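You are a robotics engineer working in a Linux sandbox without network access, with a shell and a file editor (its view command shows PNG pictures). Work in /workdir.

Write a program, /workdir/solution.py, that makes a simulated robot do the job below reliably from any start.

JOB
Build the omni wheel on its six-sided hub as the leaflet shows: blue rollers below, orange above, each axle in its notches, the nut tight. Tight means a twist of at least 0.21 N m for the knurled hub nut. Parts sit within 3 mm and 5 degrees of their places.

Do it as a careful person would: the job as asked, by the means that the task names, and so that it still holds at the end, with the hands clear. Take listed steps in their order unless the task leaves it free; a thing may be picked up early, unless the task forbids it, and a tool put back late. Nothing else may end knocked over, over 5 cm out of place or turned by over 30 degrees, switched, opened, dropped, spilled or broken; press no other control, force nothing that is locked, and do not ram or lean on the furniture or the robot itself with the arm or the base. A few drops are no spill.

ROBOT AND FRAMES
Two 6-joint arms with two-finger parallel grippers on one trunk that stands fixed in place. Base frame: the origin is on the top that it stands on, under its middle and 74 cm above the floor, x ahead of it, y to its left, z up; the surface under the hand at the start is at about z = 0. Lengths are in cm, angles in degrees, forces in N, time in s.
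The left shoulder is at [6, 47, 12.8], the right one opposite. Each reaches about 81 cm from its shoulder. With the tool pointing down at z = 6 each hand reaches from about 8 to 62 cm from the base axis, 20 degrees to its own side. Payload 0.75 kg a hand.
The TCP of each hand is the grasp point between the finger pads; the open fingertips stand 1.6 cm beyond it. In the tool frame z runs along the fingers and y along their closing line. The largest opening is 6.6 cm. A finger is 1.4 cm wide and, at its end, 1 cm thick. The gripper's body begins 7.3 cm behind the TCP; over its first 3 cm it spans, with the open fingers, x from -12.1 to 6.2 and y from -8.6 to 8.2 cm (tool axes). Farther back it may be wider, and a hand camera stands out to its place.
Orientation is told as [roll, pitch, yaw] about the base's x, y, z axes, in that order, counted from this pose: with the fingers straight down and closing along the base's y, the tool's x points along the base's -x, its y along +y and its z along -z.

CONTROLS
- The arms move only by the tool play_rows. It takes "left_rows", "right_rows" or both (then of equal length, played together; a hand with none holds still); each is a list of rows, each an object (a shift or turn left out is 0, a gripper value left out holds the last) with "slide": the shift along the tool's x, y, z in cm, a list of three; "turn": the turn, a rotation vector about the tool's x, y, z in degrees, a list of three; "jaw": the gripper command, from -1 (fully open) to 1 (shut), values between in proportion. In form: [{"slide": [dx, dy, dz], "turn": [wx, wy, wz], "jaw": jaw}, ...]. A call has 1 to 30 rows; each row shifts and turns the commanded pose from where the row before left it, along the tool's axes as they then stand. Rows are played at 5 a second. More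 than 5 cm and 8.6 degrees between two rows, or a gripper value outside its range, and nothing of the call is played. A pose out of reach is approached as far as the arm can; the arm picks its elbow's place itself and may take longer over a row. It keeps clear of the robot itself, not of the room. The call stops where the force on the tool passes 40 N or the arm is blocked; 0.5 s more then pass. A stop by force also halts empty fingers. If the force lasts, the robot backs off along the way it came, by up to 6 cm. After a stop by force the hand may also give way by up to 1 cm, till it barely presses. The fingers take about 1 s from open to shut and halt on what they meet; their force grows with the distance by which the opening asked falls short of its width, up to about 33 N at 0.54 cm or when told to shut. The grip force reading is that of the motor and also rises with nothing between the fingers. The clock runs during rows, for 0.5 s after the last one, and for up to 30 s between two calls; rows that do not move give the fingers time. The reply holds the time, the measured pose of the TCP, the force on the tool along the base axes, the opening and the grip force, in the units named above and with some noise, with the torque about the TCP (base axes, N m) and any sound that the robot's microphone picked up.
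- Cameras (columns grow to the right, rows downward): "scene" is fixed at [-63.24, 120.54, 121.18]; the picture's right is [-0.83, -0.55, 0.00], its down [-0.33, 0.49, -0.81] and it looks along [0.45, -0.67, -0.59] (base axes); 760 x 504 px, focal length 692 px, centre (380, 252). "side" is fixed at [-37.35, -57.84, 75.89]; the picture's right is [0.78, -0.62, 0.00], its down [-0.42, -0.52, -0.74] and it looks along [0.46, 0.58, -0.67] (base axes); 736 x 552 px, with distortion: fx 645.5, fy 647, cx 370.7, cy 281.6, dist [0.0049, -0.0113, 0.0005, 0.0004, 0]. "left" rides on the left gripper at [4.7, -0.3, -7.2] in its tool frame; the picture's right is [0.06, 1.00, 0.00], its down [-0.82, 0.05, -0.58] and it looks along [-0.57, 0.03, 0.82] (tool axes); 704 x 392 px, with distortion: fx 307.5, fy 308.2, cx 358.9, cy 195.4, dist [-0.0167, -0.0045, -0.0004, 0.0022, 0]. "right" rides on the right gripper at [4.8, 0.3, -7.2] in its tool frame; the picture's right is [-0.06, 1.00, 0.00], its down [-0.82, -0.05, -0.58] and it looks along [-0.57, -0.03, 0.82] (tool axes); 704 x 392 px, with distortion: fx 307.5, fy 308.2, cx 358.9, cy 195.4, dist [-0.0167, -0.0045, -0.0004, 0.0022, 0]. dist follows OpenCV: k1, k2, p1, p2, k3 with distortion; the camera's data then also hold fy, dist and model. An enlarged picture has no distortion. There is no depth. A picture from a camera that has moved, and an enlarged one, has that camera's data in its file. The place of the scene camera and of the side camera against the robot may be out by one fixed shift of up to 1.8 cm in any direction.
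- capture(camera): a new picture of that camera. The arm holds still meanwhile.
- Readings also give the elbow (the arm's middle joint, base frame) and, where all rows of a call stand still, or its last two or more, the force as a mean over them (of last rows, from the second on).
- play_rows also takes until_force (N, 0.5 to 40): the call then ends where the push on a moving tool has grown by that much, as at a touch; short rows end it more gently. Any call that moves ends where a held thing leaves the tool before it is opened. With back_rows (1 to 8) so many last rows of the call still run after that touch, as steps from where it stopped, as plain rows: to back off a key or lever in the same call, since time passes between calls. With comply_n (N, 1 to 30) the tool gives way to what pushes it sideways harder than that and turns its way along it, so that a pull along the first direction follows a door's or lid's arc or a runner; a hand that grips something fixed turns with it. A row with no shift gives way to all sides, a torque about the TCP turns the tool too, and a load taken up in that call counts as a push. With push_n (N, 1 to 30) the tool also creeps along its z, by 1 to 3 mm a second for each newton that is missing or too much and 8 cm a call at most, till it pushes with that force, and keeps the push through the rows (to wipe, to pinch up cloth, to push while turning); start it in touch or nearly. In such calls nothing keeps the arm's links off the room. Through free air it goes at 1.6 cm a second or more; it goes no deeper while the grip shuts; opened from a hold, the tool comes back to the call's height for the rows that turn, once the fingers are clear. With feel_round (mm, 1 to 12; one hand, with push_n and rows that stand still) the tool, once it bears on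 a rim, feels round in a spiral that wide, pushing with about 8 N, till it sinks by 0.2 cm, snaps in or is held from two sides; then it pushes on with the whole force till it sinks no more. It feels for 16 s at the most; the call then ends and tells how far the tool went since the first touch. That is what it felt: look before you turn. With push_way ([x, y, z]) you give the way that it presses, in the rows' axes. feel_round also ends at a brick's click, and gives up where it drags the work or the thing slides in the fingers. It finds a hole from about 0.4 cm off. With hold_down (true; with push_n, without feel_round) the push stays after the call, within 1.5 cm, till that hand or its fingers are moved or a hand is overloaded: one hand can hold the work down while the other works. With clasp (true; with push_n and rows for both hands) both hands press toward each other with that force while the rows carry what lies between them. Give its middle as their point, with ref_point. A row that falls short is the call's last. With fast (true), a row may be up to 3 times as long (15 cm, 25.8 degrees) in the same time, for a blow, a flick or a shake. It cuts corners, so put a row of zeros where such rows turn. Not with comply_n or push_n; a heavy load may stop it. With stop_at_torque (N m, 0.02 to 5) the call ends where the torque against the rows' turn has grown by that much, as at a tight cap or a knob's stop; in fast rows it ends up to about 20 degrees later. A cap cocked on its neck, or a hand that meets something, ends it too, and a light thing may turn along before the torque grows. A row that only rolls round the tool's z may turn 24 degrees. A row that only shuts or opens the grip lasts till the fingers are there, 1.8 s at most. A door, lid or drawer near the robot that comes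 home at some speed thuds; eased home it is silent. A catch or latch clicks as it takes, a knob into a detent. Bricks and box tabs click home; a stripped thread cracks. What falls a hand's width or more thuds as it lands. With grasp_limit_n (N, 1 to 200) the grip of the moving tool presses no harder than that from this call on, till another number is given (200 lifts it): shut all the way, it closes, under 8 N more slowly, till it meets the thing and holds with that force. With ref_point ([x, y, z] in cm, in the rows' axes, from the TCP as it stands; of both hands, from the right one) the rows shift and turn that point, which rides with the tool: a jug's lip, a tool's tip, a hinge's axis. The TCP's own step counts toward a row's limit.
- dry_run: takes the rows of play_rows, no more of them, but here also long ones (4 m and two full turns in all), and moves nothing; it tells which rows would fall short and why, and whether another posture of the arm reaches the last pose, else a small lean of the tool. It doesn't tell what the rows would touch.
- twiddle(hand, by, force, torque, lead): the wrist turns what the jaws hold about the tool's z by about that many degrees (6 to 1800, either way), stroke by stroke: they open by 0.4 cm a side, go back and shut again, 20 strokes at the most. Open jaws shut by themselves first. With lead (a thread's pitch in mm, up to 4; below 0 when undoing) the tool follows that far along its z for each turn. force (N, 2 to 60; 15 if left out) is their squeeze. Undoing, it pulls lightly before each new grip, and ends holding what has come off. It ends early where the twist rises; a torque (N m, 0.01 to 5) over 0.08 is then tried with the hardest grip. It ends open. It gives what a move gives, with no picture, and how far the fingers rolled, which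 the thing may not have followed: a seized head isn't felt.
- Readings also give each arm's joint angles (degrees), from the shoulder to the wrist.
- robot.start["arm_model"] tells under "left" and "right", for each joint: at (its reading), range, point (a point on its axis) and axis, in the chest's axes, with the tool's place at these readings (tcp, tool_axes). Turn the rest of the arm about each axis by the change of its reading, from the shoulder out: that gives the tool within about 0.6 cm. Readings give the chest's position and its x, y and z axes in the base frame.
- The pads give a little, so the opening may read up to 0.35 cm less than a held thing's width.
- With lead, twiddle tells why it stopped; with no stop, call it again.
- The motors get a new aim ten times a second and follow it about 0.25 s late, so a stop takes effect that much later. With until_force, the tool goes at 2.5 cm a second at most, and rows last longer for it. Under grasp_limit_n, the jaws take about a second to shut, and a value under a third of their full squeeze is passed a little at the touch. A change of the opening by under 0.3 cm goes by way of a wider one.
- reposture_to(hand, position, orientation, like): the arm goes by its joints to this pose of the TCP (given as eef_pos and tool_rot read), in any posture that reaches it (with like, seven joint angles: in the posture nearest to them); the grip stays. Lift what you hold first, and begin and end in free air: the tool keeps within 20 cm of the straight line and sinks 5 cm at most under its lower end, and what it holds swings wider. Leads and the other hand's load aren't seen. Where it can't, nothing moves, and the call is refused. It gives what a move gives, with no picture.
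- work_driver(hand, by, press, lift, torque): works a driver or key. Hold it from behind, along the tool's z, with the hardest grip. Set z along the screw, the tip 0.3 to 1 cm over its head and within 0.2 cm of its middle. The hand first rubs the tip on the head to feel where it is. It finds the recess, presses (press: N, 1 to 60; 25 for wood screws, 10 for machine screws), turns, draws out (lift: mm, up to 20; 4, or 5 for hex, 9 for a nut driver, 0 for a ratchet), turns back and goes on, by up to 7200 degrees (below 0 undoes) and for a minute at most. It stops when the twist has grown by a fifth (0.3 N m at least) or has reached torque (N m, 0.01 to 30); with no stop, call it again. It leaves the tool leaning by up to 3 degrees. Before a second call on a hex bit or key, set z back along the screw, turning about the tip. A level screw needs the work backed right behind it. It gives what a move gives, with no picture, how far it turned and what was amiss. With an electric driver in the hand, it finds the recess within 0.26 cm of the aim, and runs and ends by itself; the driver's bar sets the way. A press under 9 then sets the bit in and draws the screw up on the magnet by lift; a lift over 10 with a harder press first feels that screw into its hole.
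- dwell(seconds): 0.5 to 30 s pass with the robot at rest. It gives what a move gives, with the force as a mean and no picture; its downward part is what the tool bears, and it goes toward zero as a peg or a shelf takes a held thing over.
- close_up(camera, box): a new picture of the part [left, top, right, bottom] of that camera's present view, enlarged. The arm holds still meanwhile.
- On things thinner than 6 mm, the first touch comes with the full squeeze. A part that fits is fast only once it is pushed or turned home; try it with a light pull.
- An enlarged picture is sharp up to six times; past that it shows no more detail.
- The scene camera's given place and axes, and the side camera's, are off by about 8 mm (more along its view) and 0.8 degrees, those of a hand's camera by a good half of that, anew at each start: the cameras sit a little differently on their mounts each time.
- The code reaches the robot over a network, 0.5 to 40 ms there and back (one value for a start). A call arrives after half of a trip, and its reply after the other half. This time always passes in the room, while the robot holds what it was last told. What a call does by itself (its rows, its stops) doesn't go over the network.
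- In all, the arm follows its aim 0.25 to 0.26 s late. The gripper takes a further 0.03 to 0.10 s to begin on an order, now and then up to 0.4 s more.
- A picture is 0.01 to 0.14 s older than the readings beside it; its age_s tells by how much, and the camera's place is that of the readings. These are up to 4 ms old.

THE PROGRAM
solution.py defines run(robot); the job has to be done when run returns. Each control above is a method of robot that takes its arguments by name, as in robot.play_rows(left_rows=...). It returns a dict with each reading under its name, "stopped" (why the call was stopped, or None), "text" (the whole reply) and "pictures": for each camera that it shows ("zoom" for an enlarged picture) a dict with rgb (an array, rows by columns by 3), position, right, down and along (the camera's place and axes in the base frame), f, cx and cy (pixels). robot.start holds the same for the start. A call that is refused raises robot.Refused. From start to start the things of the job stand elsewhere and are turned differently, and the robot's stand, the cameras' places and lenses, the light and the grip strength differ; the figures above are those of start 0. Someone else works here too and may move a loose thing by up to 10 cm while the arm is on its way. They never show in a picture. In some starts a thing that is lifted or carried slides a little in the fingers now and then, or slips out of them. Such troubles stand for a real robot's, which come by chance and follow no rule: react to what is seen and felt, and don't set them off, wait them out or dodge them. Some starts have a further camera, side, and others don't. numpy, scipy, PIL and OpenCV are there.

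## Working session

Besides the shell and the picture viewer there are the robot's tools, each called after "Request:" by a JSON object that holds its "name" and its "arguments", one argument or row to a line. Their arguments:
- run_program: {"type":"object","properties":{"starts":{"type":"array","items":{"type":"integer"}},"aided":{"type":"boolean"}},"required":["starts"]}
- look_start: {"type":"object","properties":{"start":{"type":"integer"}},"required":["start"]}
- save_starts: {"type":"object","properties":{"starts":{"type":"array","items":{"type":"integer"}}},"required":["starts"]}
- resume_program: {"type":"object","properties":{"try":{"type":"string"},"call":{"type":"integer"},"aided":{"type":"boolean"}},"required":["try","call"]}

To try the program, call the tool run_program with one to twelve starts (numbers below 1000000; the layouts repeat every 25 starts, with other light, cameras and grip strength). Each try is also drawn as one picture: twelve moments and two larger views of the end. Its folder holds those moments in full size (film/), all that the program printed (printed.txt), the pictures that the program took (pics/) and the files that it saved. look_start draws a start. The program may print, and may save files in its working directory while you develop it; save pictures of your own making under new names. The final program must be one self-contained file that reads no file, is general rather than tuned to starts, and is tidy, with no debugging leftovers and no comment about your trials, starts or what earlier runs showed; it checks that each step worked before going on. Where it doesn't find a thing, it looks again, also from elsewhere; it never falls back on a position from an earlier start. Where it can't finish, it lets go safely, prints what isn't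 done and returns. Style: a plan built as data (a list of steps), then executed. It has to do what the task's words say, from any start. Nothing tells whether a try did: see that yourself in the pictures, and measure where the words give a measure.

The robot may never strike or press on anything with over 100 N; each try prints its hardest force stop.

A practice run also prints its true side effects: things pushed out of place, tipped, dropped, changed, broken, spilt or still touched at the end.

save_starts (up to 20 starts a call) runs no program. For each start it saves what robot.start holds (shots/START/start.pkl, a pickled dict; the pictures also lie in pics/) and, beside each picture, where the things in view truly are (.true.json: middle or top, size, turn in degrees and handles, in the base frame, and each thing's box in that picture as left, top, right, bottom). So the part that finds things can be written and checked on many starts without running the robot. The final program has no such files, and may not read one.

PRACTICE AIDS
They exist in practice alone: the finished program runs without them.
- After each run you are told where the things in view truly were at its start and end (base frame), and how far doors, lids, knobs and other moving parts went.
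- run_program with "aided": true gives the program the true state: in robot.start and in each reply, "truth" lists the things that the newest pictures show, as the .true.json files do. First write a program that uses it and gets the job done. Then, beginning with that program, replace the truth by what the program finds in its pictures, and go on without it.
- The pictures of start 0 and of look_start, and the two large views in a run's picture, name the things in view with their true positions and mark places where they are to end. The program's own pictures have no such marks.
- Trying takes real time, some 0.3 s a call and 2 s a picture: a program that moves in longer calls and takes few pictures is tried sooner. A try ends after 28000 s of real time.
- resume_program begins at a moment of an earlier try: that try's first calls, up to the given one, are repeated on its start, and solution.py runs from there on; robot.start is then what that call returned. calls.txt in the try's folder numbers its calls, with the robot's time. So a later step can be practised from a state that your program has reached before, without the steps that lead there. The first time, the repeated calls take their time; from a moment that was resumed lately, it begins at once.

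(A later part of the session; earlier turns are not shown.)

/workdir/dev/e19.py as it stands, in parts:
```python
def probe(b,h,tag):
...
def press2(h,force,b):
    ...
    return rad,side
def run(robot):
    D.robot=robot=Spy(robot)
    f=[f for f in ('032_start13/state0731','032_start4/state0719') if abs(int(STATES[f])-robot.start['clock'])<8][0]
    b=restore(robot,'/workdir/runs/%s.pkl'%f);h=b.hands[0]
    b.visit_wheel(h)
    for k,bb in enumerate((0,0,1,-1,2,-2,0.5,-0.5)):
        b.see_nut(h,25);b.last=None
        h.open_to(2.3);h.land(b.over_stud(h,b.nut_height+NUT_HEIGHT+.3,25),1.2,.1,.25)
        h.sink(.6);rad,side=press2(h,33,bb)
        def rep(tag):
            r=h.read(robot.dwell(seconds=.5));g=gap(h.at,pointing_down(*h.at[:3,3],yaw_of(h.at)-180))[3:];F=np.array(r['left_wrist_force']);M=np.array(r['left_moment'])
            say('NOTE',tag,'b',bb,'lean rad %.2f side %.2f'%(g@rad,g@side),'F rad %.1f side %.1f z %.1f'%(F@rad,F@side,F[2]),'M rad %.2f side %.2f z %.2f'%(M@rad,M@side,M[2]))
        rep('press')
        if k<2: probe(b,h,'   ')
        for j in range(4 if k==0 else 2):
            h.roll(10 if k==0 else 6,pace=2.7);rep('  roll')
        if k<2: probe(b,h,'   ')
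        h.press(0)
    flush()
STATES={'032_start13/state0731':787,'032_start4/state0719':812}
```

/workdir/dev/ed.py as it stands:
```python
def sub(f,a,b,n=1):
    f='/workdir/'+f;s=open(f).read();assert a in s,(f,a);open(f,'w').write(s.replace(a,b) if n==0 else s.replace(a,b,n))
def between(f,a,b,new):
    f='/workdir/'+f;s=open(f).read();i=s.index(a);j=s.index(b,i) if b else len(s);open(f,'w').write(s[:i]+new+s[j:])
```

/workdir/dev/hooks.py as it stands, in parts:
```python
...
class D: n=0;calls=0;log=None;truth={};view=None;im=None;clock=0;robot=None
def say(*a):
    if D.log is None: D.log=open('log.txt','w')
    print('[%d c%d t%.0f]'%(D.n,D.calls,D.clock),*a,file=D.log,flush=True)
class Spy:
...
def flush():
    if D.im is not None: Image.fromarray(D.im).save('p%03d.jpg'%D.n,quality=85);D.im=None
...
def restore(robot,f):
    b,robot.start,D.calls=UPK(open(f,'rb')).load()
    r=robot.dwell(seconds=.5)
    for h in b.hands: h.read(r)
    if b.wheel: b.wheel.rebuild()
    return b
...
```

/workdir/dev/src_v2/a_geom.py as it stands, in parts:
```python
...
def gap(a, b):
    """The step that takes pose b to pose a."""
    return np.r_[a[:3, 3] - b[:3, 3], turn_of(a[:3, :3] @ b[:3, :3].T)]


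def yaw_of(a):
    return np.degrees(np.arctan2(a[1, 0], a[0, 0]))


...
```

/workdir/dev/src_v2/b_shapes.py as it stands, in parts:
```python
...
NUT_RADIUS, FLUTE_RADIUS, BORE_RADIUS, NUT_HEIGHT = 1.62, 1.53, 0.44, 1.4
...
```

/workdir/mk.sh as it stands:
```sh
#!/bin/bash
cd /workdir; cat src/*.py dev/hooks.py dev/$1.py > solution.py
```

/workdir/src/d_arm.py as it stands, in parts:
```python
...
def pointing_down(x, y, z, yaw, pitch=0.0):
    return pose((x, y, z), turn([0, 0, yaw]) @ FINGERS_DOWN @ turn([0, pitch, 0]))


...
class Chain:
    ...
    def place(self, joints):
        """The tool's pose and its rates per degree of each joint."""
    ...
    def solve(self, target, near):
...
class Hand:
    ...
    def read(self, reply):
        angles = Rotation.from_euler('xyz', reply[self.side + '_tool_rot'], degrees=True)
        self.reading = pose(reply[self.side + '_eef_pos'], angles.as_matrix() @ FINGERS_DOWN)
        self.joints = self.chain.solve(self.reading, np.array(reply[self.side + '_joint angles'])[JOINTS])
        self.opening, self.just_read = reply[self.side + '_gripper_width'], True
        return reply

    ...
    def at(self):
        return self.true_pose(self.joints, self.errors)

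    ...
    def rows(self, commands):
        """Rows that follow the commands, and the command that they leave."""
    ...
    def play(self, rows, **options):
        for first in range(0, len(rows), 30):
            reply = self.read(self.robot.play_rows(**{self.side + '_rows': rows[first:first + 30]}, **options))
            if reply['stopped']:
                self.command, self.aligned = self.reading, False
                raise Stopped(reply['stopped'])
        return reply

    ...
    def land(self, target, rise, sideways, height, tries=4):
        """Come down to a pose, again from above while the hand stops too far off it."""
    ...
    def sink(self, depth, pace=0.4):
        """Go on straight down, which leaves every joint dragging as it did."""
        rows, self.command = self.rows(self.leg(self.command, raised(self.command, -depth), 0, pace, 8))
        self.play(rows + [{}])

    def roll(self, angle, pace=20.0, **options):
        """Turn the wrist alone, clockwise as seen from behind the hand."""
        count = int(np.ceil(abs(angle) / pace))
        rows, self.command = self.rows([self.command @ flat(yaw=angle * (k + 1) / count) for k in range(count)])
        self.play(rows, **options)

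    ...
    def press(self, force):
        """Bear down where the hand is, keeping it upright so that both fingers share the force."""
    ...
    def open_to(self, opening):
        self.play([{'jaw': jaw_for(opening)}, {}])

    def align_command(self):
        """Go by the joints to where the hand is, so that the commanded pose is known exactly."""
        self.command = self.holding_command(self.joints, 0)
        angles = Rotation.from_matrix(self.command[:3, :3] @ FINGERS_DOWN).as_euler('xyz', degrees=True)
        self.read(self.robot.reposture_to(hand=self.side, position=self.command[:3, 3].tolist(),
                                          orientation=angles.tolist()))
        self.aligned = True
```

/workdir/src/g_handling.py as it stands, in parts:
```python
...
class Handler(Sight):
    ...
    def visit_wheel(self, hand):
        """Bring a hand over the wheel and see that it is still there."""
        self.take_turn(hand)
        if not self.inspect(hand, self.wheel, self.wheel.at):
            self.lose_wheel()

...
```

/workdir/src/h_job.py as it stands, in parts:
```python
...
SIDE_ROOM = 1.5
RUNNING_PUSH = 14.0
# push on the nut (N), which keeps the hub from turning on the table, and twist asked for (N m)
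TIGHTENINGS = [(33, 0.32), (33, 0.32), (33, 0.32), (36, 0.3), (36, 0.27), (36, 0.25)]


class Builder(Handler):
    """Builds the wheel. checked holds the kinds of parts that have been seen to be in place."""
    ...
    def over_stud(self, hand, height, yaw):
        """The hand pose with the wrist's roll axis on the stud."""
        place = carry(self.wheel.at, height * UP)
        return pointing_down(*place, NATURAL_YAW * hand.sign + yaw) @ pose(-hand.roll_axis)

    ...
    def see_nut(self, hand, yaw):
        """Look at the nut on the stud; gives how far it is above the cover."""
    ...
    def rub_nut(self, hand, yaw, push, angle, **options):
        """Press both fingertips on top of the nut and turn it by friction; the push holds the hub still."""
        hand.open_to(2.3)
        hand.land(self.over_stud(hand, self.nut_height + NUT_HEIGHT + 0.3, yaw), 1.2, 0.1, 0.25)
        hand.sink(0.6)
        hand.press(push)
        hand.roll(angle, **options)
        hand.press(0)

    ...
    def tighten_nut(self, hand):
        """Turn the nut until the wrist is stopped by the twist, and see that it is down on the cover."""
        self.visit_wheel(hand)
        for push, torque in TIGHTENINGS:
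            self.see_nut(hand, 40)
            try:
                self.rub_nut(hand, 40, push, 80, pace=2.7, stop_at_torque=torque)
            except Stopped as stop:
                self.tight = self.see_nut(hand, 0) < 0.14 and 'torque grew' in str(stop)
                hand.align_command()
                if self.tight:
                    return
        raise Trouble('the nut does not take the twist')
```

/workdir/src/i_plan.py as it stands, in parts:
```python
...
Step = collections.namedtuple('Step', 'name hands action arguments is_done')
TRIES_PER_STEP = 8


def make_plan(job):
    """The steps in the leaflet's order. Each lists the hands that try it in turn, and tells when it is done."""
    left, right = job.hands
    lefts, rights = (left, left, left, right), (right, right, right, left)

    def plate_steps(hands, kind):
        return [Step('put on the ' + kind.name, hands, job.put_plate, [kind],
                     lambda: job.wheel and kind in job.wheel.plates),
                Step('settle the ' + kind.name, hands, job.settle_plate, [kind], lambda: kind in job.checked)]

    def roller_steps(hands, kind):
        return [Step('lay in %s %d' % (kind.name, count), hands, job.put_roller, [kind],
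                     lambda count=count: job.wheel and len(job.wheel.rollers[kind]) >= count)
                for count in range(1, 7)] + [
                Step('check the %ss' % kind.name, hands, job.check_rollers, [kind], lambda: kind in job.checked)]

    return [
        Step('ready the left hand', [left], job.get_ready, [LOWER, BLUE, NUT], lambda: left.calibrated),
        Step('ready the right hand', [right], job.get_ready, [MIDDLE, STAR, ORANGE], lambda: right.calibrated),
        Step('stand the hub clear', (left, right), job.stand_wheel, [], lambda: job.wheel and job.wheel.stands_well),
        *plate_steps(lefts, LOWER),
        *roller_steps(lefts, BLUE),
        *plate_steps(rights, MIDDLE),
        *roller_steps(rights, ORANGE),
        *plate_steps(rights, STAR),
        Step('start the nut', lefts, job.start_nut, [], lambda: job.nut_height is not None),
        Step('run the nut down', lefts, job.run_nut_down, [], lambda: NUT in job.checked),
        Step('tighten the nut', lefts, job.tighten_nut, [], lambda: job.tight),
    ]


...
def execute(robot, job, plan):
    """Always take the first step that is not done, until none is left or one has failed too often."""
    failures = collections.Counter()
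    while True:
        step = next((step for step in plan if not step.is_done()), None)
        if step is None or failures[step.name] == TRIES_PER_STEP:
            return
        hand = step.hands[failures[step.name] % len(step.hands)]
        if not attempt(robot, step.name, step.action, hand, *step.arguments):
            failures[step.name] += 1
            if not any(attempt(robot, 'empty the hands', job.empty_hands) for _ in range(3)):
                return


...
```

```bash
cd /workdir; grep -E "NOTE|!!" runs/036_start13/log.txt | cut -d']' -f2- | sed 's/| read.*//' | cut -c1-200
```

```text
 NOTE press op 2.3 2.26 z 7.00 lag 0.17 lean rad 0.01 side -0.11 F rad 5.2 side -0.4 z 32.3 M rad 0.15 side 0.01 z 0.00
 NOTE     s0.90 top [-0.05 -0.05 -0.03] slope [-0.1   0.02] yaw 156.1 nut -9.6 
 NOTE   roll op 2.3 2.26 z 7.00 lag -0.46 lean rad -0.09 side -0.16 F rad 3.9 side -0.5 z 30.5 M rad 0.13 side -0.06 z 0.18
 NOTE     s0.89 top [-0.06 -0.03 -0.03] slope [-0.11  0.06] yaw 146.8 nut 1.3 
 NOTE   roll op 2.3 2.26 z 7.00 lag -0.67 lean rad -0.12 side -0.14 F rad 2.9 side 0.0 z 30.6 M rad 0.09 side -0.04 z 0.22
 NOTE     s0.88 top [-0.06 -0.03 -0.03] slope [ 0.04 -0.04] yaw 137.6 nut -7.7 
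 NOTE   roll op 2.3 2.26 z 7.02 lag -0.85 lean rad -0.08 side 0.07 F rad 3.1 side -0.2 z 31.6 M rad 0.28 side -0.09 z 0.28
 NOTE     s0.88 top [-0.06 -0.03 -0.04] slope [0.16 0.04] yaw 133.4 nut 7.9 
 NOTE   roll op 2.3 2.26 z 7.02 lag -1.01 lean rad -0.15 side 0.02 F rad -0.3 side -0.6 z 30.5 M rad 0.20 side -0.19 z 0.24
 NOTE     s0.89 top [-0.07 -0.03 -0.04] slope [ 0.12 -0.01] yaw 132.2 nut 7.0 
 NOTE press op 2.3 2.24 z 7.01 lag 0.06 lean rad 0.00 side -0.00 F rad -1.4 side 0.5 z 25.3 M rad -0.06 side -0.29 z -0.02
 NOTE     s0.92 top [-0.07  0.01 -0.04] slope [0.27 0.34] yaw 171.3 nut 6.8 
 NOTE   roll op 2.3 2.24 z 7.00 lag -0.76 lean rad -0.11 side 0.18 F rad 0.1 side -0.7 z 30.2 M rad 0.21 side -0.12 z 0.28
 NOTE   roll op 2.3 2.24 z 7.00 lag -0.77 lean rad -0.09 side 0.23 F rad -0.5 side -0.1 z 30.9 M rad 0.27 side -0.16 z 0.29
 NOTE   roll op 2.3 2.25 z 7.00 lag -0.78 lean rad -0.08 side 0.40 F rad -0.2 side 0.4 z 30.5 M rad 0.29 side -0.15 z 0.28
 NOTE     s0.90 top [-0.08 -0.   -0.03] slope [0.55 0.26] yaw 170.5 nut 6.8 
 NOTE press op 2.7 2.66 z 7.01 lag -0.02 lean rad 0.02 side -0.12 F rad -0.0 side -0.1 z 27.9 M rad 0.14 side -0.10 z -0.03
 NOTE     s0.89 top [-0.02  0.02 -0.06] slope [-0.02  0.29] yaw -175.1 nut 6.8 
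 NOTE   roll op 2.7 2.67 z 7.01 lag -0.53 lean rad 0.01 side -0.02 F rad 0.7 side -0.9 z 28.5 M rad 0.13 side -0.07 z 0.11
 NOTE   roll op 2.7 2.67 z 7.01 lag -0.44 lean rad 0.01 side -0.06 F rad 0.5 side 0.3 z 27.5 M rad 0.12 side -0.14 z 0.11
 NOTE   roll op 2.7 2.66 z 6.98 lag -0.45 lean rad -0.02 side -0.00 F rad 0.5 side 0.2 z 26.9 M rad 0.10 side -0.16 z 0.13
 NOTE     s0.89 top [-0.04  0.01 -0.05] slope [0.27 0.34] yaw 171.3 nut 5.9 
 NOTE press op 1.9 1.85 z 7.00 lag -0.03 lean rad 0.03 side -0.22 F rad 3.8 side -0.0 z 29.9 M rad 0.12 side -0.03 z 0.00
 NOTE     s0.89 top [ 0.04  0.08 -0.05] slope [-0.08  0.27] yaw -173.8 nut 6.0 
 NOTE   roll op 1.9 1.85 z 7.00 lag -0.85 lean rad -0.10 side 0.05 F rad 0.8 side 0.2 z 28.5 M rad 0.11 side -0.18 z 0.25
 NOTE   roll op 1.9 1.85 z 7.00 lag -0.76 lean rad -0.09 side 0.21 F rad 1.0 side -0.2 z 31.6 M rad 0.12 side -0.09 z 0.27
 NOTE   roll op 1.9 1.85 z 7.00 lag -0.67 lean rad -0.00 side 0.17 F rad -2.0 side -0.1 z 28.6 M rad 0.13 side -0.24 z 0.26
 NOTE     s0.90 top [ 0.04  0.07 -0.04] slope [0.28 0.22] yaw -173.9 nut 5.8 
 NOTE gripped 3.08 [19.01 -0.22  6.28]
 NOTE press op 0 3.08 z 5.59 lag 0.09 lean rad -0.01 side -0.22 F rad 5.1 side 0.7 z 32.0 M rad 0.10 side 0.19 z -0.07
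 NOTE     s0.89 top [-0.11 -0.03 -1.46] slope [-0.19  0.28] yaw -159.4 nut 6.0 
 NOTE   roll op 0 3.08 z 5.59 lag -0.92 lean rad -0.02 side -0.35 F rad 3.4 side -0.4 z 30.6 M rad -0.03 side 0.07 z 0.28
 NOTE   roll op 0 3.08 z 5.59 lag -1.03 lean rad -0.05 side -0.41 F rad 2.8 side -0.7 z 30.0 M rad 0.05 side 0.07 z 0.28
 NOTE   roll op 0 3.08 z 5.60 lag -1.13 lean rad -0.01 side -0.37 F rad 4.0 side -1.1 z 29.4 M rad -0.04 side 0.02 z 0.24
 NOTE     s0.88 top [-0.11 -0.03 -1.46] slope [-0.32  0.38] yaw -159.5 nut 5.9 
 NOTE gripped 3.11 [18.91 -0.01  6.31]
 NOTE press op 0 3.11 z 5.59 lag 0.08 lean rad -0.01 side -0.38 F rad 0.4 side -0.0 z 28.7 M rad 0.17 side -0.11 z -0.02
 NOTE     s0.90 top [-0.15 -0.03 -1.46] slope [-0.21  0.06] yaw -145.0 nut 5.6 
 NOTE   roll op 0 3.11 z 5.60 lag -0.63 lean rad -0.04 side -0.20 F rad -0.7 side -0.3 z 27.3 M rad 0.16 side -0.28 z 0.27
 NOTE   roll op 0 3.11 z 5.60 lag -0.64 lean rad -0.05 side -0.15 F rad -1.6 side 0.3 z 29.3 M rad 0.22 side -0.27 z 0.25
 NOTE   roll op 0 3.11 z 5.60 lag -0.85 lean rad -0.09 side -0.11 F rad 1.7 side -1.0 z 29.3 M rad -0.00 side -0.05 z 0.24
 NOTE     s0.89 top [-0.15 -0.03 -1.46] slope [-0.    0.09] yaw -145.0 nut 5.6 
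 NOTE press op 2.5 2.47 z 7.04 lag 0.06 lean rad 0.11 side -0.15 F rad 3.7 side 0.3 z 28.1 M rad 0.32 side -0.08 z -0.02
 NOTE     s0.92 top [-0.    0.05 -0.04] slope [0.04 0.31] yaw -131.6 nut 5.8 
 NOTE   roll op 2.5 2.5 z 7.01 lag -0.45 lean rad -0.00 side 0.04 F rad 1.0 side -0.9 z 30.5 M rad 0.34 side 0.06 z 0.15
 NOTE   roll op 2.5 2.49 z 7.01 lag -0.46 lean rad 0.01 side 0.09 F rad 1.7 side -0.4 z 32.4 M rad 0.35 side 0.04 z 0.22
 NOTE   roll op 2.5 2.52 z 7.00 lag -0.27 lean rad -0.01 side 0.06 F rad -2.0 side -0.5 z 27.2 M rad 0.16 side -0.18 z 0.14
 NOTE     s0.90 top [-0.07  0.03 -0.05] slope [0.22 0.03] yaw -145.4 nut 5.4 
 NOTE press op 2.3 2.24 z 7.01 lag 0.16 lean rad -0.09 side -0.16 F rad 0.2 side -0.3 z 28.3 M rad 0.11 side -0.14 z 0.00
 NOTE     s0.91 top [-0.03 -0.01 -0.04] slope [0.07 0.18] yaw -130.5 nut 5.8 
 NOTE   roll op 2.3 2.24 z 7.02 lag -0.66 lean rad -0.12 side 0.23 F rad -1.9 side -0.9 z 27.0 M rad 0.16 side -0.20 z 0.20
 NOTE   roll op 2.3 2.24 z 7.02 lag -0.67 lean rad -0.09 side 0.19 F rad -0.4 side -0.5 z 31.5 M rad 0.20 side -0.07 z 0.24
 NOTE   roll op 2.3 2.24 z 7.02 lag -1.07 lean rad -0.11 side 0.23 F rad 2.4 side -0.1 z 32.0 M rad 0.19 side -0.03 z 0.28
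 NOTE     s0.91 top [-0.03 -0.02 -0.04] slope [0.34 0.17] yaw -130.6 nut 5.6 
```

```bash
cd /workdir && python - <<'E'
s=open('dev/e19.py').read()
head=s[:s.index('def run(robot):')]
open('dev/e21.py','w').write(head+'''
def run(robot):
    D.robot=robot=Spy(robot)
    f=[f for f in STATES if abs(int(STATES[f])-robot.start['clock'])<8][0]
    b=restore(robot,'/workdir/runs/%s.pkl'%f);h=b.hands[0]
    b.visit_wheel(h)
    for k,(op,push,tq) in enumerate(((2.0,35,.32),(2.0,35,.42),(2.0,35,.38),(2.0,35,.35),(2.0,35,.32),(1.8,35,.32),(1.6,35,.32),(2.15,35,.32),(2.0,38,.35),(2.0,28,.28))):
        b.see_nut(h,25);b.last=None
        h.open_to(op);h.land(b.over_stud(h,b.nut_height+NUT_HEIGHT+.3,25),1.2,.1,.25);h.sink(.6)
        def rep(tag):
            r=h.read(robot.dwell(seconds=.5));g=gap(h.at,pointing_down(*h.at[:3,3],yaw_of(h.at)-180))[3:];F=np.array(r['left_wrist_force']);M=np.array(r['left_moment'])
            say('NOTE',tag,'op',op,push,tq,'z %.2f'%h.at[2,3],'yaw %.1f'%yaw_of(h.at),'Fz %.1f'%F[2],'Mz %.2f'%M[2])
        try:
            rad,side=press2(h,push,0)
            rep('press');probe(b,h,'   ')
            h.roll(45 if k==0 else 18,pace=2.7,stop_at_torque=tq);rep('  roll')
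            probe(b,h,'   ')
            h.press(0)
        except Stopped:
            rep('  stop');probe(b,h,'   ');b.see_nut(h,25);h.align_command()
    flush()
STATES={'032_start13/state0731':789,'032_start4/state0719':812}
''')
E
./mk.sh e21
```

```text
(no output)
```

Request:
{"name": "resume_program", "arguments": {
  "try": "032_start13",
  "call": 731
}}

```text
start 13: the program ran to its end; ended at 994 s after 174 calls; force stops 0; side effects: none; picture: runs/037_start13/film.png
truly, at the start (base frame, cm): six-sided hub middle [17.7, -1.1, 3.5], turned -99.0 degrees; lower carrier middle [17.4, 16.7, 1.2], turned -100.0 degrees; middle carrier middle [14.8, -20.1, 1.6], turned -90.0 degrees; star cover middle [14.9, -32.7, 0.8], turned -90.0 degrees; blue roller middle [6.2, 31.7, 1.5], turned -100.0 degrees; blue roller middle [5.0, 24.8, 1.5], turned -100.0 degrees; blue roller middle [3.8, 17.9, 1.5], turned -100.0 degrees; blue roller middle [10.9, 30.8, 1.5], turned -100.0 degrees; blue roller middle [9.7, 23.9, 1.5], turned -100.0 degrees; blue roller middle [8.5, 17.0, 1.5], turned -100.0 degrees; orange roller middle [1.2, -19.5, 1.5], turned -90.0 degrees; orange roller middle [1.2, -26.5, 1.5], turned -90.0 degrees; orange roller middle [1.3, -33.5, 1.5], turned -90.0 degrees; orange roller middle [6.0, -19.4, 1.5], turned -90.0 degrees; orange roller middle [6.0, -26.4, 1.5], turned -90.0 degrees; orange roller middle [6.1, -33.4, 1.5], turned -90.0 degrees
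truly, at the end (base frame, cm): six-sided hub middle [17.5, -0.5, 3.5], turned -153.0 degrees; lower carrier middle [17.5, -0.5, 1.6], turned -152.0 degrees; middle carrier middle [17.4, -0.5, 3.6], turned -153.0 degrees; star cover middle [17.4, -0.5, 5.3], turned -153.0 degrees; blue roller middle [14.1, 1.6, 2.0], turned -122.0 degrees; blue roller middle [14.0, -2.4, 2.0], turned -62.0 degrees; blue roller middle [20.8, -2.7, 2.0], turned -122.0 degrees; blue roller middle [21.0, 1.3, 2.0], turned -62.0 degrees; blue roller middle [17.6, 3.5, 2.0], turned 177.0 degrees; blue roller middle [17.3, -4.5, 2.0], turned 178.0 degrees; orange roller middle [19.5, 2.8, 4.4], turned 147.0 degrees; orange roller middle [21.4, -0.8, 4.4], turned -93.0 degrees; orange roller middle [15.3, -3.9, 4.4], turned 147.0 degrees; orange roller middle [19.2, -4.1, 4.4], turned -153.0 degrees; orange roller middle [15.6, 3.0, 4.4], turned -153.0 degrees; orange roller middle [13.5, -0.3, 4.4], turned -93.0 degrees
```

```bash
cd /workdir; grep -E "NOTE|!!" runs/037_start13/log.txt | cut -d']' -f2- | sed 's/| read.*//' | cut -c1-110
```

```text
 NOTE press op 2.0 35 0.32 z 7.00 yaw 114.8 Fz 31.1 Mz -0.03
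 NOTE     s0.90 top [-0.14 -0.03 -0.03] slope [-0.06 -0.04] yaw 155.9 nut -9.5 
 !! play_rows stopped in row 11 (left hand): the torque grew by the amount asked; the commanded pose is now th
 NOTE   stop op 2.0 35 0.32 z 7.06 yaw 90.9 Fz -0.4 Mz -0.05
 NOTE     s0.38 top [-0.02 -0.02  0.65] slope [ 1.55 -0.61] yaw 166.2 nut 0.0 
 NOTE press op 2.0 35 0.42 z 7.02 yaw 114.8 Fz 33.2 Mz -0.08
 NOTE     s0.90 top [-0.04 -0.06 -0.03] slope [-0.09  0.01] yaw 157.8 nut 8.3 
 NOTE   roll op 2.0 35 0.42 z 7.01 yaw 97.5 Fz 28.7 Mz 0.26
 NOTE     s0.92 top [-0.05 -0.06 -0.02] slope [0.38 0.01] yaw 155.5 nut 6.0 
 NOTE press op 2.0 35 0.38 z 7.01 yaw 114.9 Fz 30.0 Mz -0.07
 NOTE     s0.88 top [ 0.    0.08 -0.04] slope [0.07 0.29] yaw 173.1 nut 5.9 
 !! play_rows stopped in row 5 (left hand): the torque grew by the amount asked; the commanded pose is now the
 NOTE   stop op 2.0 35 0.38 z 7.07 yaw 106.8 Fz -1.0 Mz -0.08
 NOTE     s0.89 top [ 0.    0.08 -0.03] slope [0.38 0.14] yaw 173.7 nut 5.7 
 NOTE press op 2.0 35 0.35 z 7.01 yaw 114.8 Fz 31.4 Mz -0.03
 NOTE     s0.89 top [-0.03  0.01 -0.04] slope [0.1  0.26] yaw -178.4 nut 5.8 
 !! play_rows stopped in row 3 (left hand): the torque grew by the amount asked; the commanded pose is now the
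 NOTE   stop op 2.0 35 0.35 z 7.05 yaw 109.8 Fz -0.9 Mz -0.08
 NOTE     s0.89 top [-0.04  0.   -0.02] slope [0.31 0.2 ] yaw -178.1 nut 5.9 
 NOTE press op 2.0 35 0.32 z 6.99 yaw 114.9 Fz 32.4 Mz -0.02
 NOTE     s0.89 top [-0.01  0.04 -0.04] slope [0.01 0.22] yaw -173.1 nut 5.7 
 !! play_rows stopped in row 3 (left hand): the torque grew by the amount asked; the commanded pose is now the
 NOTE   stop op 2.0 35 0.32 z 7.06 yaw 113.5 Fz -0.1 Mz -0.02
 NOTE     s0.89 top [ 0.01  0.04 -0.03] slope [0.08 0.11] yaw -170.9 nut 5.9 
 NOTE press op 1.8 35 0.32 z 7.00 yaw 114.9 Fz 29.2 Mz 0.00
 NOTE     s0.90 top [-0.03  0.03 -0.04] slope [0.07 0.18] yaw -169.5 nut 5.9 
 !! play_rows stopped in row 3 (left hand): the torque grew by the amount asked; the commanded pose is now the
 NOTE   stop op 1.8 35 0.32 z 7.05 yaw 113.6 Fz 0.6 Mz -0.05
 NOTE     s0.89 top [-0.03  0.03 -0.03] slope [0.05 0.21] yaw -168.7 nut 5.5 
 NOTE press op 1.6 35 0.32 z 7.02 yaw 114.9 Fz 30.0 Mz -0.01
 NOTE     s0.88 top [-0.05  0.03 -0.04] slope [0.09 0.22] yaw -167.3 nut 5.3 
 !! play_rows stopped in row 3 (left hand): the torque grew by the amount asked; the commanded pose is now the
 NOTE   stop op 1.6 35 0.32 z 7.06 yaw 112.4 Fz -0.8 Mz -0.05
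 NOTE     s0.88 top [-0.03  0.03 -0.03] slope [0.25 0.14] yaw -166.0 nut 5.3 
 NOTE press op 2.15 35 0.32 z 7.00 yaw 114.8 Fz 29.8 Mz -0.03
 NOTE     s0.89 top [-0.02  0.03 -0.04] slope [0.05 0.23] yaw -163.4 nut 5.2 
 !! play_rows stopped in row 3 (left hand): the torque grew by the amount asked; the commanded pose is now the
 NOTE   stop op 2.15 35 0.32 z 7.05 yaw 113.6 Fz -0.1 Mz -0.04
 NOTE     s0.89 top [-0.04  0.03 -0.03] slope [0.1  0.21] yaw -161.8 nut 5.1 
 NOTE press op 2.0 38 0.35 z 7.00 yaw 114.7 Fz 39.4 Mz -0.05
 NOTE     s0.91 top [-0.1   0.01 -0.04] slope [-0.08  0.29] yaw -160.7 nut 5.1 
 !! play_rows stopped in row 3 (left hand): the torque grew by the amount asked; the commanded pose is now the
 NOTE   stop op 2.0 38 0.35 z 7.07 yaw 110.7 Fz 0.1 Mz -0.05
 NOTE     s0.90 top [-0.09  0.01 -0.03] slope [0.15 0.13] yaw -160.7 nut 4.8 
 NOTE press op 2.0 28 0.28 z 7.01 yaw 114.9 Fz 28.2 Mz -0.07
 NOTE     s0.90 top [-0.13  0.08 -0.03] slope [-0.08  0.22] yaw -156.5 nut 5.0 
 !! play_rows stopped in row 3 (left hand): the torque grew by the amount asked; the commanded pose is now the
 NOTE   stop op 2.0 28 0.28 z 7.04 yaw 112.9 Fz -0.3 Mz -0.08
 NOTE     s0.91 top [-0.15  0.08 -0.02] slope [-0.21  0.16] yaw -155.0 nut 4.8 
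```

```bash
cd /workdir && cat > dev/e22.py <<'E'
def run(robot):
    D.robot=robot=Spy(robot);b=Builder(robot);h=b.hands[1]
    h.align_command();q=h.chain.solve(h.command,h.joints);say('NOTE q',q,h.chain.ranges.T)
    def go(t,step=5):
        nonlocal q
        n=int(np.abs(t-q).max()/step)+1
        rows,h.command=h.rows([h.chain.place(q+(t-q)*(k+1)/n)[0] for k in range(n)]);r=h.play(rows+[{},{}]);q=t.copy()
        return h.chain.solve(h.command,h.joints)-h.joints,np.array(r['right_moment'])@h.reading[:3,2]
    def hyst(j):
        e=np.eye(6)[j];q0=q.copy();go(q0-3*e);a=[];c=[]
        for d in (0,3): l,m=go(q0+d*1.03*e,1.5);a.append((l[j],m))
        for d in (0,-3): l,m=go(q0+d*1.07*e,1.5);c.append((l[j],m))
        for d in (0.3,3.2): l,m=go(q0+d*e,1.5);a.append((l[j],m))
        for d in (0.2,-3.3): l,m=go(q0+d*e,1.5);c.append((l[j],m))
        go(q0);a=np.mean(a,0);c=np.mean(c,0)
        say('NOTE joint',j,'at',q0[3:],'tool z',h.reading[:3,2],'x',h.reading[:3,0],'half %.3f mid %.3f  Mhalf %.3f Mmid %.3f'%((a-c)[0]/2,(a+c)[0]/2,(a-c)[1]/2,(a+c)[1]/2))
    base=q.copy();base[4]=np.sign(base[4])*80;go(base)
    hyst(5);hyst(3)
    s=1 if h.chain.place(base+np.eye(6)[3]*10)[0][1,3]<h.chain.place(base)[0][1,3] else -1
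    for a in (35,75):
        t=base.copy();t[3]+=s*a;go(t);hyst(3)
    for r in (0,45,90,135):
        u=t.copy();u[5]=r-45;go(u);hyst(5)
E
./mk.sh e22
```

```text
(no output)
```

Request:
{"name": "run_program", "arguments": {
  "starts": [0]
}}

```text
start 0: the program ran to its end; ended at 134 s after 88 calls; force stops 0; side effects: none; picture: runs/038_start0/film.png
truly, at the start (base frame, cm): six-sided hub middle [18.5, -5.9, 3.5], turned -114.0 degrees; lower carrier middle [14.5, 13.9, 1.2], turned -93.0 degrees; middle carrier middle [15.0, -21.1, 1.6], turned -93.0 degrees; star cover middle [14.5, -33.7, 0.8], turned -93.0 degrees; blue roller middle [1.6, 27.5, 1.5], turned -93.0 degrees; blue roller middle [1.2, 20.5, 1.5], turned -93.0 degrees; blue roller middle [0.8, 13.5, 1.5], turned -93.0 degrees; blue roller middle [6.4, 27.2, 1.5], turned -93.0 degrees; blue roller middle [6.0, 20.2, 1.5], turned -93.0 degrees; blue roller middle [5.6, 13.2, 1.5], turned -93.0 degrees; orange roller middle [1.5, -19.8, 1.5], turned -93.0 degrees; orange roller middle [1.2, -26.8, 1.5], turned -93.0 degrees; orange roller middle [0.8, -33.8, 1.5], turned -93.0 degrees; orange roller middle [6.3, -20.0, 1.5], turned -93.0 degrees; orange roller middle [6.0, -27.0, 1.5], turned -93.0 degrees; orange roller middle [5.6, -34.0, 1.5], turned -93.0 degrees
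truly, at the end (base frame, cm): six-sided hub middle [18.5, -5.9, 3.5], turned -114.0 degrees; lower carrier middle [14.5, 13.9, 1.2], turned -93.0 degrees; middle carrier middle [15.0, -21.1, 1.6], turned -93.0 degrees; star cover middle [14.5, -33.7, 0.8], turned -93.0 degrees; blue roller middle [1.6, 27.5, 1.5], turned -93.0 degrees; blue roller middle [1.2, 20.5, 1.5], turned -93.0 degrees; blue roller middle [0.8, 13.5, 1.5], turned -93.0 degrees; blue roller middle [6.4, 27.2, 1.5], turned -93.0 degrees; blue roller middle [6.0, 20.2, 1.5], turned -93.0 degrees; blue roller middle [5.6, 13.2, 1.5], turned -93.0 degrees; orange roller middle [1.5, -19.8, 1.5], turned -93.0 degrees; orange roller middle [1.2, -26.8, 1.5], turned -93.0 degrees; orange roller middle [0.8, -33.8, 1.5], turned -93.0 degrees; orange roller middle [6.3, -20.0, 1.5], turned -93.0 degrees; orange roller middle [6.0, -27.0, 1.5], turned -93.0 degrees; orange roller middle [5.6, -34.0, 1.5], turned -93.0 degrees
```

```bash
cd /workdir; grep -E "NOTE|!!" runs/038_start0/log.txt | cut -d']' -f2- | cut -c1-210
```

```text
 NOTE q [ 16.65 -10.88  80.87   0.02 110.12  16.71] [[-175. -104.    2. -175. -105. -175.]
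 NOTE joint 5 at [ 0.02 80.   16.71] tool z [ 0.46  0.14 -0.88] x [-0.89  0.03 -0.46] half 0.329 mid 0.024  Mhalf -0.068 Mmid 0.004
 NOTE joint 3 at [ 0.02 80.   16.71] tool z [ 0.46  0.14 -0.88] x [-0.89  0.04 -0.46] half 0.182 mid 0.117  Mhalf -0.025 Mmid -0.021
 NOTE joint 3 at [-34.98  80.    16.71] tool z [ 0.57 -0.42 -0.71] x [-0.8  -0.09 -0.59] half 0.170 mid -0.210  Mhalf -0.025 Mmid 0.022
 NOTE joint 3 at [-74.98  80.    16.71] tool z [ 0.51 -0.84 -0.19] x [-0.73 -0.31 -0.61] half 0.232 mid -0.505  Mhalf -0.029 Mmid 0.022
 NOTE joint 5 at [-74.98  80.   -45.  ] tool z [ 0.51 -0.84 -0.19] x [-0.74 -0.54  0.39] half 0.388 mid 0.170  Mhalf -0.058 Mmid -0.014
 NOTE joint 5 at [-74.98  80.     0.  ] tool z [ 0.51 -0.84 -0.19] x [-0.83 -0.43 -0.36] half 0.449 mid 0.072  Mhalf -0.073 Mmid 0.002
 NOTE joint 5 at [-74.98  80.    45.  ] tool z [ 0.51 -0.84 -0.19] x [-0.43 -0.06 -0.9 ] half 0.386 mid -0.032  Mhalf -0.055 Mmid 0.000
 NOTE joint 5 at [-74.98  80.    90.  ] tool z [ 0.51 -0.84 -0.19] x [ 0.22  0.34 -0.91] half 0.324 mid -0.018  Mhalf -0.053 Mmid 0.020
```

```bash
cd /workdir && grep -E "NOTE" runs/036_start13/log.txt | sed -E 's/NOTE +s0.*\| read top \[[^]]*\] \[[^]]*\]/probe/; s/lean.*F rad.* z ([0-9.]+) M rad.* z/F \1 Mz/' | cut -c1-110 | head -48; grep -n "stop_at_torque" -r dev/*.py | cut -c1-170 | head -20
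```

```text
[2 c743 t806] NOTE press op 2.3 2.26 z 7.00 lag 0.17 F 32.3 Mz 0.00
[3 c745 t807] probe 156.0 F [1.2, -3.9, 33.2] M [0.05, -0.12, -0.02]
[3 c747 t810] NOTE   roll op 2.3 2.26 z 7.00 lag -0.46 F 30.5 Mz 0.18
[4 c749 t811] probe 146.4 F [0.9, -3.3, 30.6] M [-0.04, -0.12, 0.07]
[4 c751 t814] NOTE   roll op 2.3 2.26 z 7.00 lag -0.67 F 30.6 Mz 0.22
[5 c753 t815] probe 136.6 F [0.3, -1.4, 30.5] M [-0.05, -0.12, 0.15]
[5 c755 t818] NOTE   roll op 2.3 2.26 z 7.02 lag -0.85 F 31.6 Mz 0.28
[6 c757 t820] probe 126.7 F [0.3, -1.9, 30.5] M [-0.02, -0.26, 0.19]
[6 c759 t823] NOTE   roll op 2.3 2.26 z 7.02 lag -1.01 F 30.5 Mz 0.24
[7 c761 t824] probe 116.9 F [0.0, -0.2, 29.9] M [-0.11, -0.26, 0.18]
[8 c770 t838] NOTE press op 2.3 2.24 z 7.01 lag 0.06 F 25.3 Mz -0.02
[9 c772 t840] probe 171.3 F [0.6, 1.0, 26.2] M [-0.31, -0.03, -0.05]
[9 c774 t844] NOTE   roll op 2.3 2.24 z 7.00 lag -0.76 F 30.2 Mz 0.28
[9 c776 t847] NOTE   roll op 2.3 2.24 z 7.00 lag -0.77 F 30.9 Mz 0.29
[9 c778 t850] NOTE   roll op 2.3 2.25 z 7.00 lag -0.78 F 30.5 Mz 0.28
[10 c780 t851] probe 156.9 F [0.2, 0.0, 30.1] M [-0.1, -0.32, 0.2]
[11 c791 t868] NOTE press op 2.7 2.66 z 7.01 lag -0.02 F 27.9 Mz -0.03
[12 c793 t869] probe -175.1 F [0.2, -1.2, 28.5] M [-0.06, -0.15, 0.0]
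[12 c795 t872] NOTE   roll op 2.7 2.67 z 7.01 lag -0.53 F 28.5 Mz 0.11
[12 c797 t874] NOTE   roll op 2.7 2.67 z 7.01 lag -0.44 F 27.5 Mz 0.11
[12 c799 t876] NOTE   roll op 2.7 2.66 z 6.98 lag -0.45 F 26.9 Mz 0.13
[13 c801 t877] probe 170.3 F [0.5, 0.5, 28.3] M [-0.09, -0.21, 0.07]
[14 c810 t890] NOTE press op 1.9 1.85 z 7.00 lag -0.03 F 29.9 Mz 0.00
[15 c812 t891] probe -173.8 F [1.1, -3.2, 29.2] M [-0.01, -0.11, -0.03]
[15 c814 t894] NOTE   roll op 1.9 1.85 z 7.00 lag -0.85 F 28.5 Mz 0.25
[15 c816 t896] NOTE   roll op 1.9 1.85 z 7.00 lag -0.76 F 31.6 Mz 0.27
[15 c818 t898] NOTE   roll op 1.9 1.85 z 7.00 lag -0.67 F 28.6 Mz 0.26
[16 c820 t899] probe 171.6 F [-0.1, 2.7, 27.6] M [-0.21, -0.18, 0.21]
[17 c826 t909] NOTE gripped 3.08 [19.01 -0.22  6.28]
[17 c830 t914] NOTE press op 0 3.08 z 5.59 lag 0.09 F 32.0 Mz -0.07
[18 c832 t915] probe -159.5 F [1.9, -5.1, 32.0] M [0.21, -0.04, -0.05]
[18 c834 t918] NOTE   roll op 0 3.08 z 5.59 lag -0.92 F 30.6 Mz 0.28
[18 c836 t920] NOTE   roll op 0 3.08 z 5.59 lag -1.03 F 30.0 Mz 0.28
[18 c838 t922] NOTE   roll op 0 3.08 z 5.60 lag -1.13 F 29.4 Mz 0.24
[19 c840 t923] probe -173.5 F [0.8, -3.8, 30.9] M [0.0, 0.08, 0.21]
[20 c847 t933] NOTE gripped 3.11 [18.91 -0.01  6.31]
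[20 c852 t939] NOTE press op 0 3.11 z 5.59 lag 0.08 F 28.7 Mz -0.02
[21 c854 t940] probe -144.8 F [-0.5, -0.1, 28.1] M [-0.12, -0.21, -0.01]
[21 c856 t943] NOTE   roll op 0 3.11 z 5.60 lag -0.63 F 27.3 Mz 0.27
[21 c858 t946] NOTE   roll op 0 3.11 z 5.60 lag -0.64 F 29.3 Mz 0.25
[21 c860 t947] NOTE   roll op 0 3.11 z 5.60 lag -0.85 F 29.3 Mz 0.24
[22 c862 t948] probe -159.0 F [0.3, -0.8, 29.7] M [-0.05, 0.04, 0.17]
[23 c872 t963] NOTE press op 2.5 2.47 z 7.04 lag 0.06 F 28.1 Mz -0.02
[24 c874 t964] probe -131.7 F [0.3, -2.3, 29.0] M [0.02, -0.37, 0.03]
[24 c876 t967] NOTE   roll op 2.5 2.5 z 7.01 lag -0.45 F 30.5 Mz 0.15
[24 c878 t969] NOTE   roll op 2.5 2.49 z 7.01 lag -0.46 F 32.4 Mz 0.22
[24 c880 t971] NOTE   roll op 2.5 2.52 z 7.00 lag -0.27 F 27.2 Mz 0.14
[25 c882 t972] probe -146.5 F [0.2, 2.2, 26.3] M [-0.15, -0.21, 0.13]
dev/e15.py:20:            r=go([hand.command@flat(yaw=stroke*i/10) for i in range(1,11)],stop_at_torque=.3);nut_truth()
dev/e16.py:19:            r=go([hand.command@flat(yaw=2*i) for i in range(1,13)],stop_at_torque=T);nut_truth()
dev/e17.py:29:            r=go([hand.command@flat(yaw=2*i) for i in range(1,16)],stop_at_torque=T);brief(hand,r)
dev/e21.py:46:            h.roll(45 if k==0 else 18,pace=2.7,stop_at_torque=tq);rep('  roll')
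```

```bash
cd /workdir && python - <<'E'
import sys;sys.path.insert(0,'dev')
from ed import *
f='src/h_job.py'
sub(f,'''RUNNING_PUSH = 14.0
# push on the nut (N), which keeps the hub from turning on the table, and twist asked for (N m)
TIGHTENINGS = [(33, 0.32), (33, 0.32), (33, 0.32), (36, 0.3), (36, 0.27), (36, 0.25)]
''','''# pushes on the nut (N), which keep the hub from turning on the table
RUNNING_PUSH, TIGHTENING_PUSH = 14.0, 35.0
# twists asked for in turn (N m), all well over the 0.21 that makes the nut tight
TWISTS = (0.38, 0.34, 0.31)
''')
sub(f,'hand.open_to(2.3)','hand.open_to(2.0)')
sub(f,'''        for push, torque in TIGHTENINGS:
            self.see_nut(hand, 40)
            try:
                self.rub_nut(hand, 40, push, 80, pace=2.7, stop_at_torque=torque)
''','''        for twist in TWISTS:
            self.see_nut(hand, 35)
            try:
                self.rub_nut(hand, 35, TIGHTENING_PUSH, 50, pace=2.7, stop_at_torque=twist)
''')
f='src/i_plan.py'
sub(f,'''
TRIES_PER_STEP = 8''','')
sub(f,'''(left, left, left, right), (right, right, right, left)''','''(left, left, left, right) * 2, (right, right, right, left) * 2''')
sub(f,"[left], job.get_ready","[left] * 5, job.get_ready")
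sub(f,"[right], job.get_ready","[right] * 5, job.get_ready")
sub(f,"(left, right), job.stand_wheel, [], lambda","[left, right] * 4, job.stand_wheel, [],\n             lambda")
sub(f,"Step('tighten the nut', lefts,","Step('tighten the nut', lefts[:4],")
sub(f,"failures[step.name] == TRIES_PER_STEP","failures[step.name] == len(step.hands)")
sub(f,"step.hands[failures[step.name] % len(step.hands)]","step.hands[failures[step.name]]")
E
grep -n "STEP\|Trouble" runs/032_start0/log.txt | tail -42 | cut -c1-220
```

```text
49:[12 c48 t46] STEP stand the hub clear left cpu 7
77:[18 c72 t73] STEP put on the lower carrier left cpu 9
107:[23 c93 t102] STEP settle the lower carrier left cpu 12
114:[24 c96 t103] STEP lay in blue roller 1 left cpu 12
154:[30 c123 t129] STEP lay in blue roller 2 left cpu 16
198:[36 c154 t162] STEP lay in blue roller 3 left cpu 20
242:[43 c190 t196] STEP lay in blue roller 4 left cpu 25
282:[49 c225 t224] STEP lay in blue roller 5 left cpu 30
326:[57 c270 t258] STEP lay in blue roller 6 left cpu 36
368:[63 c295 t288] STEP check the blue rollers left cpu 40
381:[64 c298 t292] STEP put on the middle carrier right cpu 41
412:[69 c321 t327] STEP settle the middle carrier right cpu 45
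419:[70 c324 t329] STEP lay in orange roller 1 right cpu 46
461:[76 c349 t357] STEP lay in orange roller 2 right cpu 50
503:[82 c374 t386] STEP lay in orange roller 3 right cpu 53
555:[90 c403 t417] STEP lay in orange roller 4 right cpu 58
597:[96 c546 t458] STEP lay in orange roller 5 right cpu 72
624:[98 c640 t487] Trouble lay in orange roller 5 Trouble('the fingers do not get round the orange roller') | grasp:1329 < pick:1344 < put_roller:1615
626:[98 c640 t487] STEP empty the hands  cpu 79
629:[98 c643 t491] STEP lay in orange roller 5 right cpu 79
654:[101 c676 t515] Trouble lay in orange roller 5 Trouble('the fingers do not get round the orange roller') | grasp:1329 < pick:1344 < put_roller:1615
656:[101 c676 t515] STEP empty the hands  cpu 82
659:[101 c679 t520] STEP lay in orange roller 5 right cpu 82
688:[104 c712 t544] Trouble lay in orange roller 5 Trouble('the fingers do not get round the orange roller') | grasp:1329 < pick:1344 < put_roller:1615
690:[104 c712 t544] STEP empty the hands  cpu 85
693:[104 c715 t548] STEP lay in orange roller 5 left cpu 85
712:[112 c742 t571] Trouble lay in orange roller 5 Trouble('the orange roller is nowhere to be seen') | find:1241 < pick:1343 < put_roller:1615
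714:[112 c742 t571] STEP empty the hands  cpu 87
716:[112 c742 t571] STEP lay in orange roller 5 right cpu 87
738:[115 c777 t599] Trouble lay in orange roller 5 Trouble('the fingers do not get round the orange roller') | grasp:1329 < pick:1344 < put_roller:1615
740:[115 c777 t599] STEP empty the hands  cpu 90
743:[115 c780 t604] STEP lay in orange roller 5 right cpu 90
764:[118 c813 t628] Trouble lay in orange roller 5 Trouble('the fingers do not get round the orange roller') | grasp:1329 < pick:1344 < put_roller:1615
766:[118 c813 t628] STEP empty the hands  cpu 93
769:[118 c816 t633] STEP lay in orange roller 5 right cpu 93
794:[121 c850 t660] Trouble lay in orange roller 5 Trouble('the fingers do not get round the orange roller') | grasp:1329 < pick:1344 < put_roller:1615
796:[121 c850 t660] STEP empty the hands  cpu 96
799:[121 c853 t664] STEP lay in orange roller 5 left cpu 96
818:[129 c880 t686] Trouble lay in orange roller 5 Trouble('the orange roller is nowhere to be seen') | find:1241 < pick:1343 < put_roller:1615
820:[129 c880 t686] STEP empty the hands  cpu 98
822:[129 c880 t686] STEP park the left hand left cpu 98
825:[129 c882 t691] STEP park the right hand right cpu 98
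```

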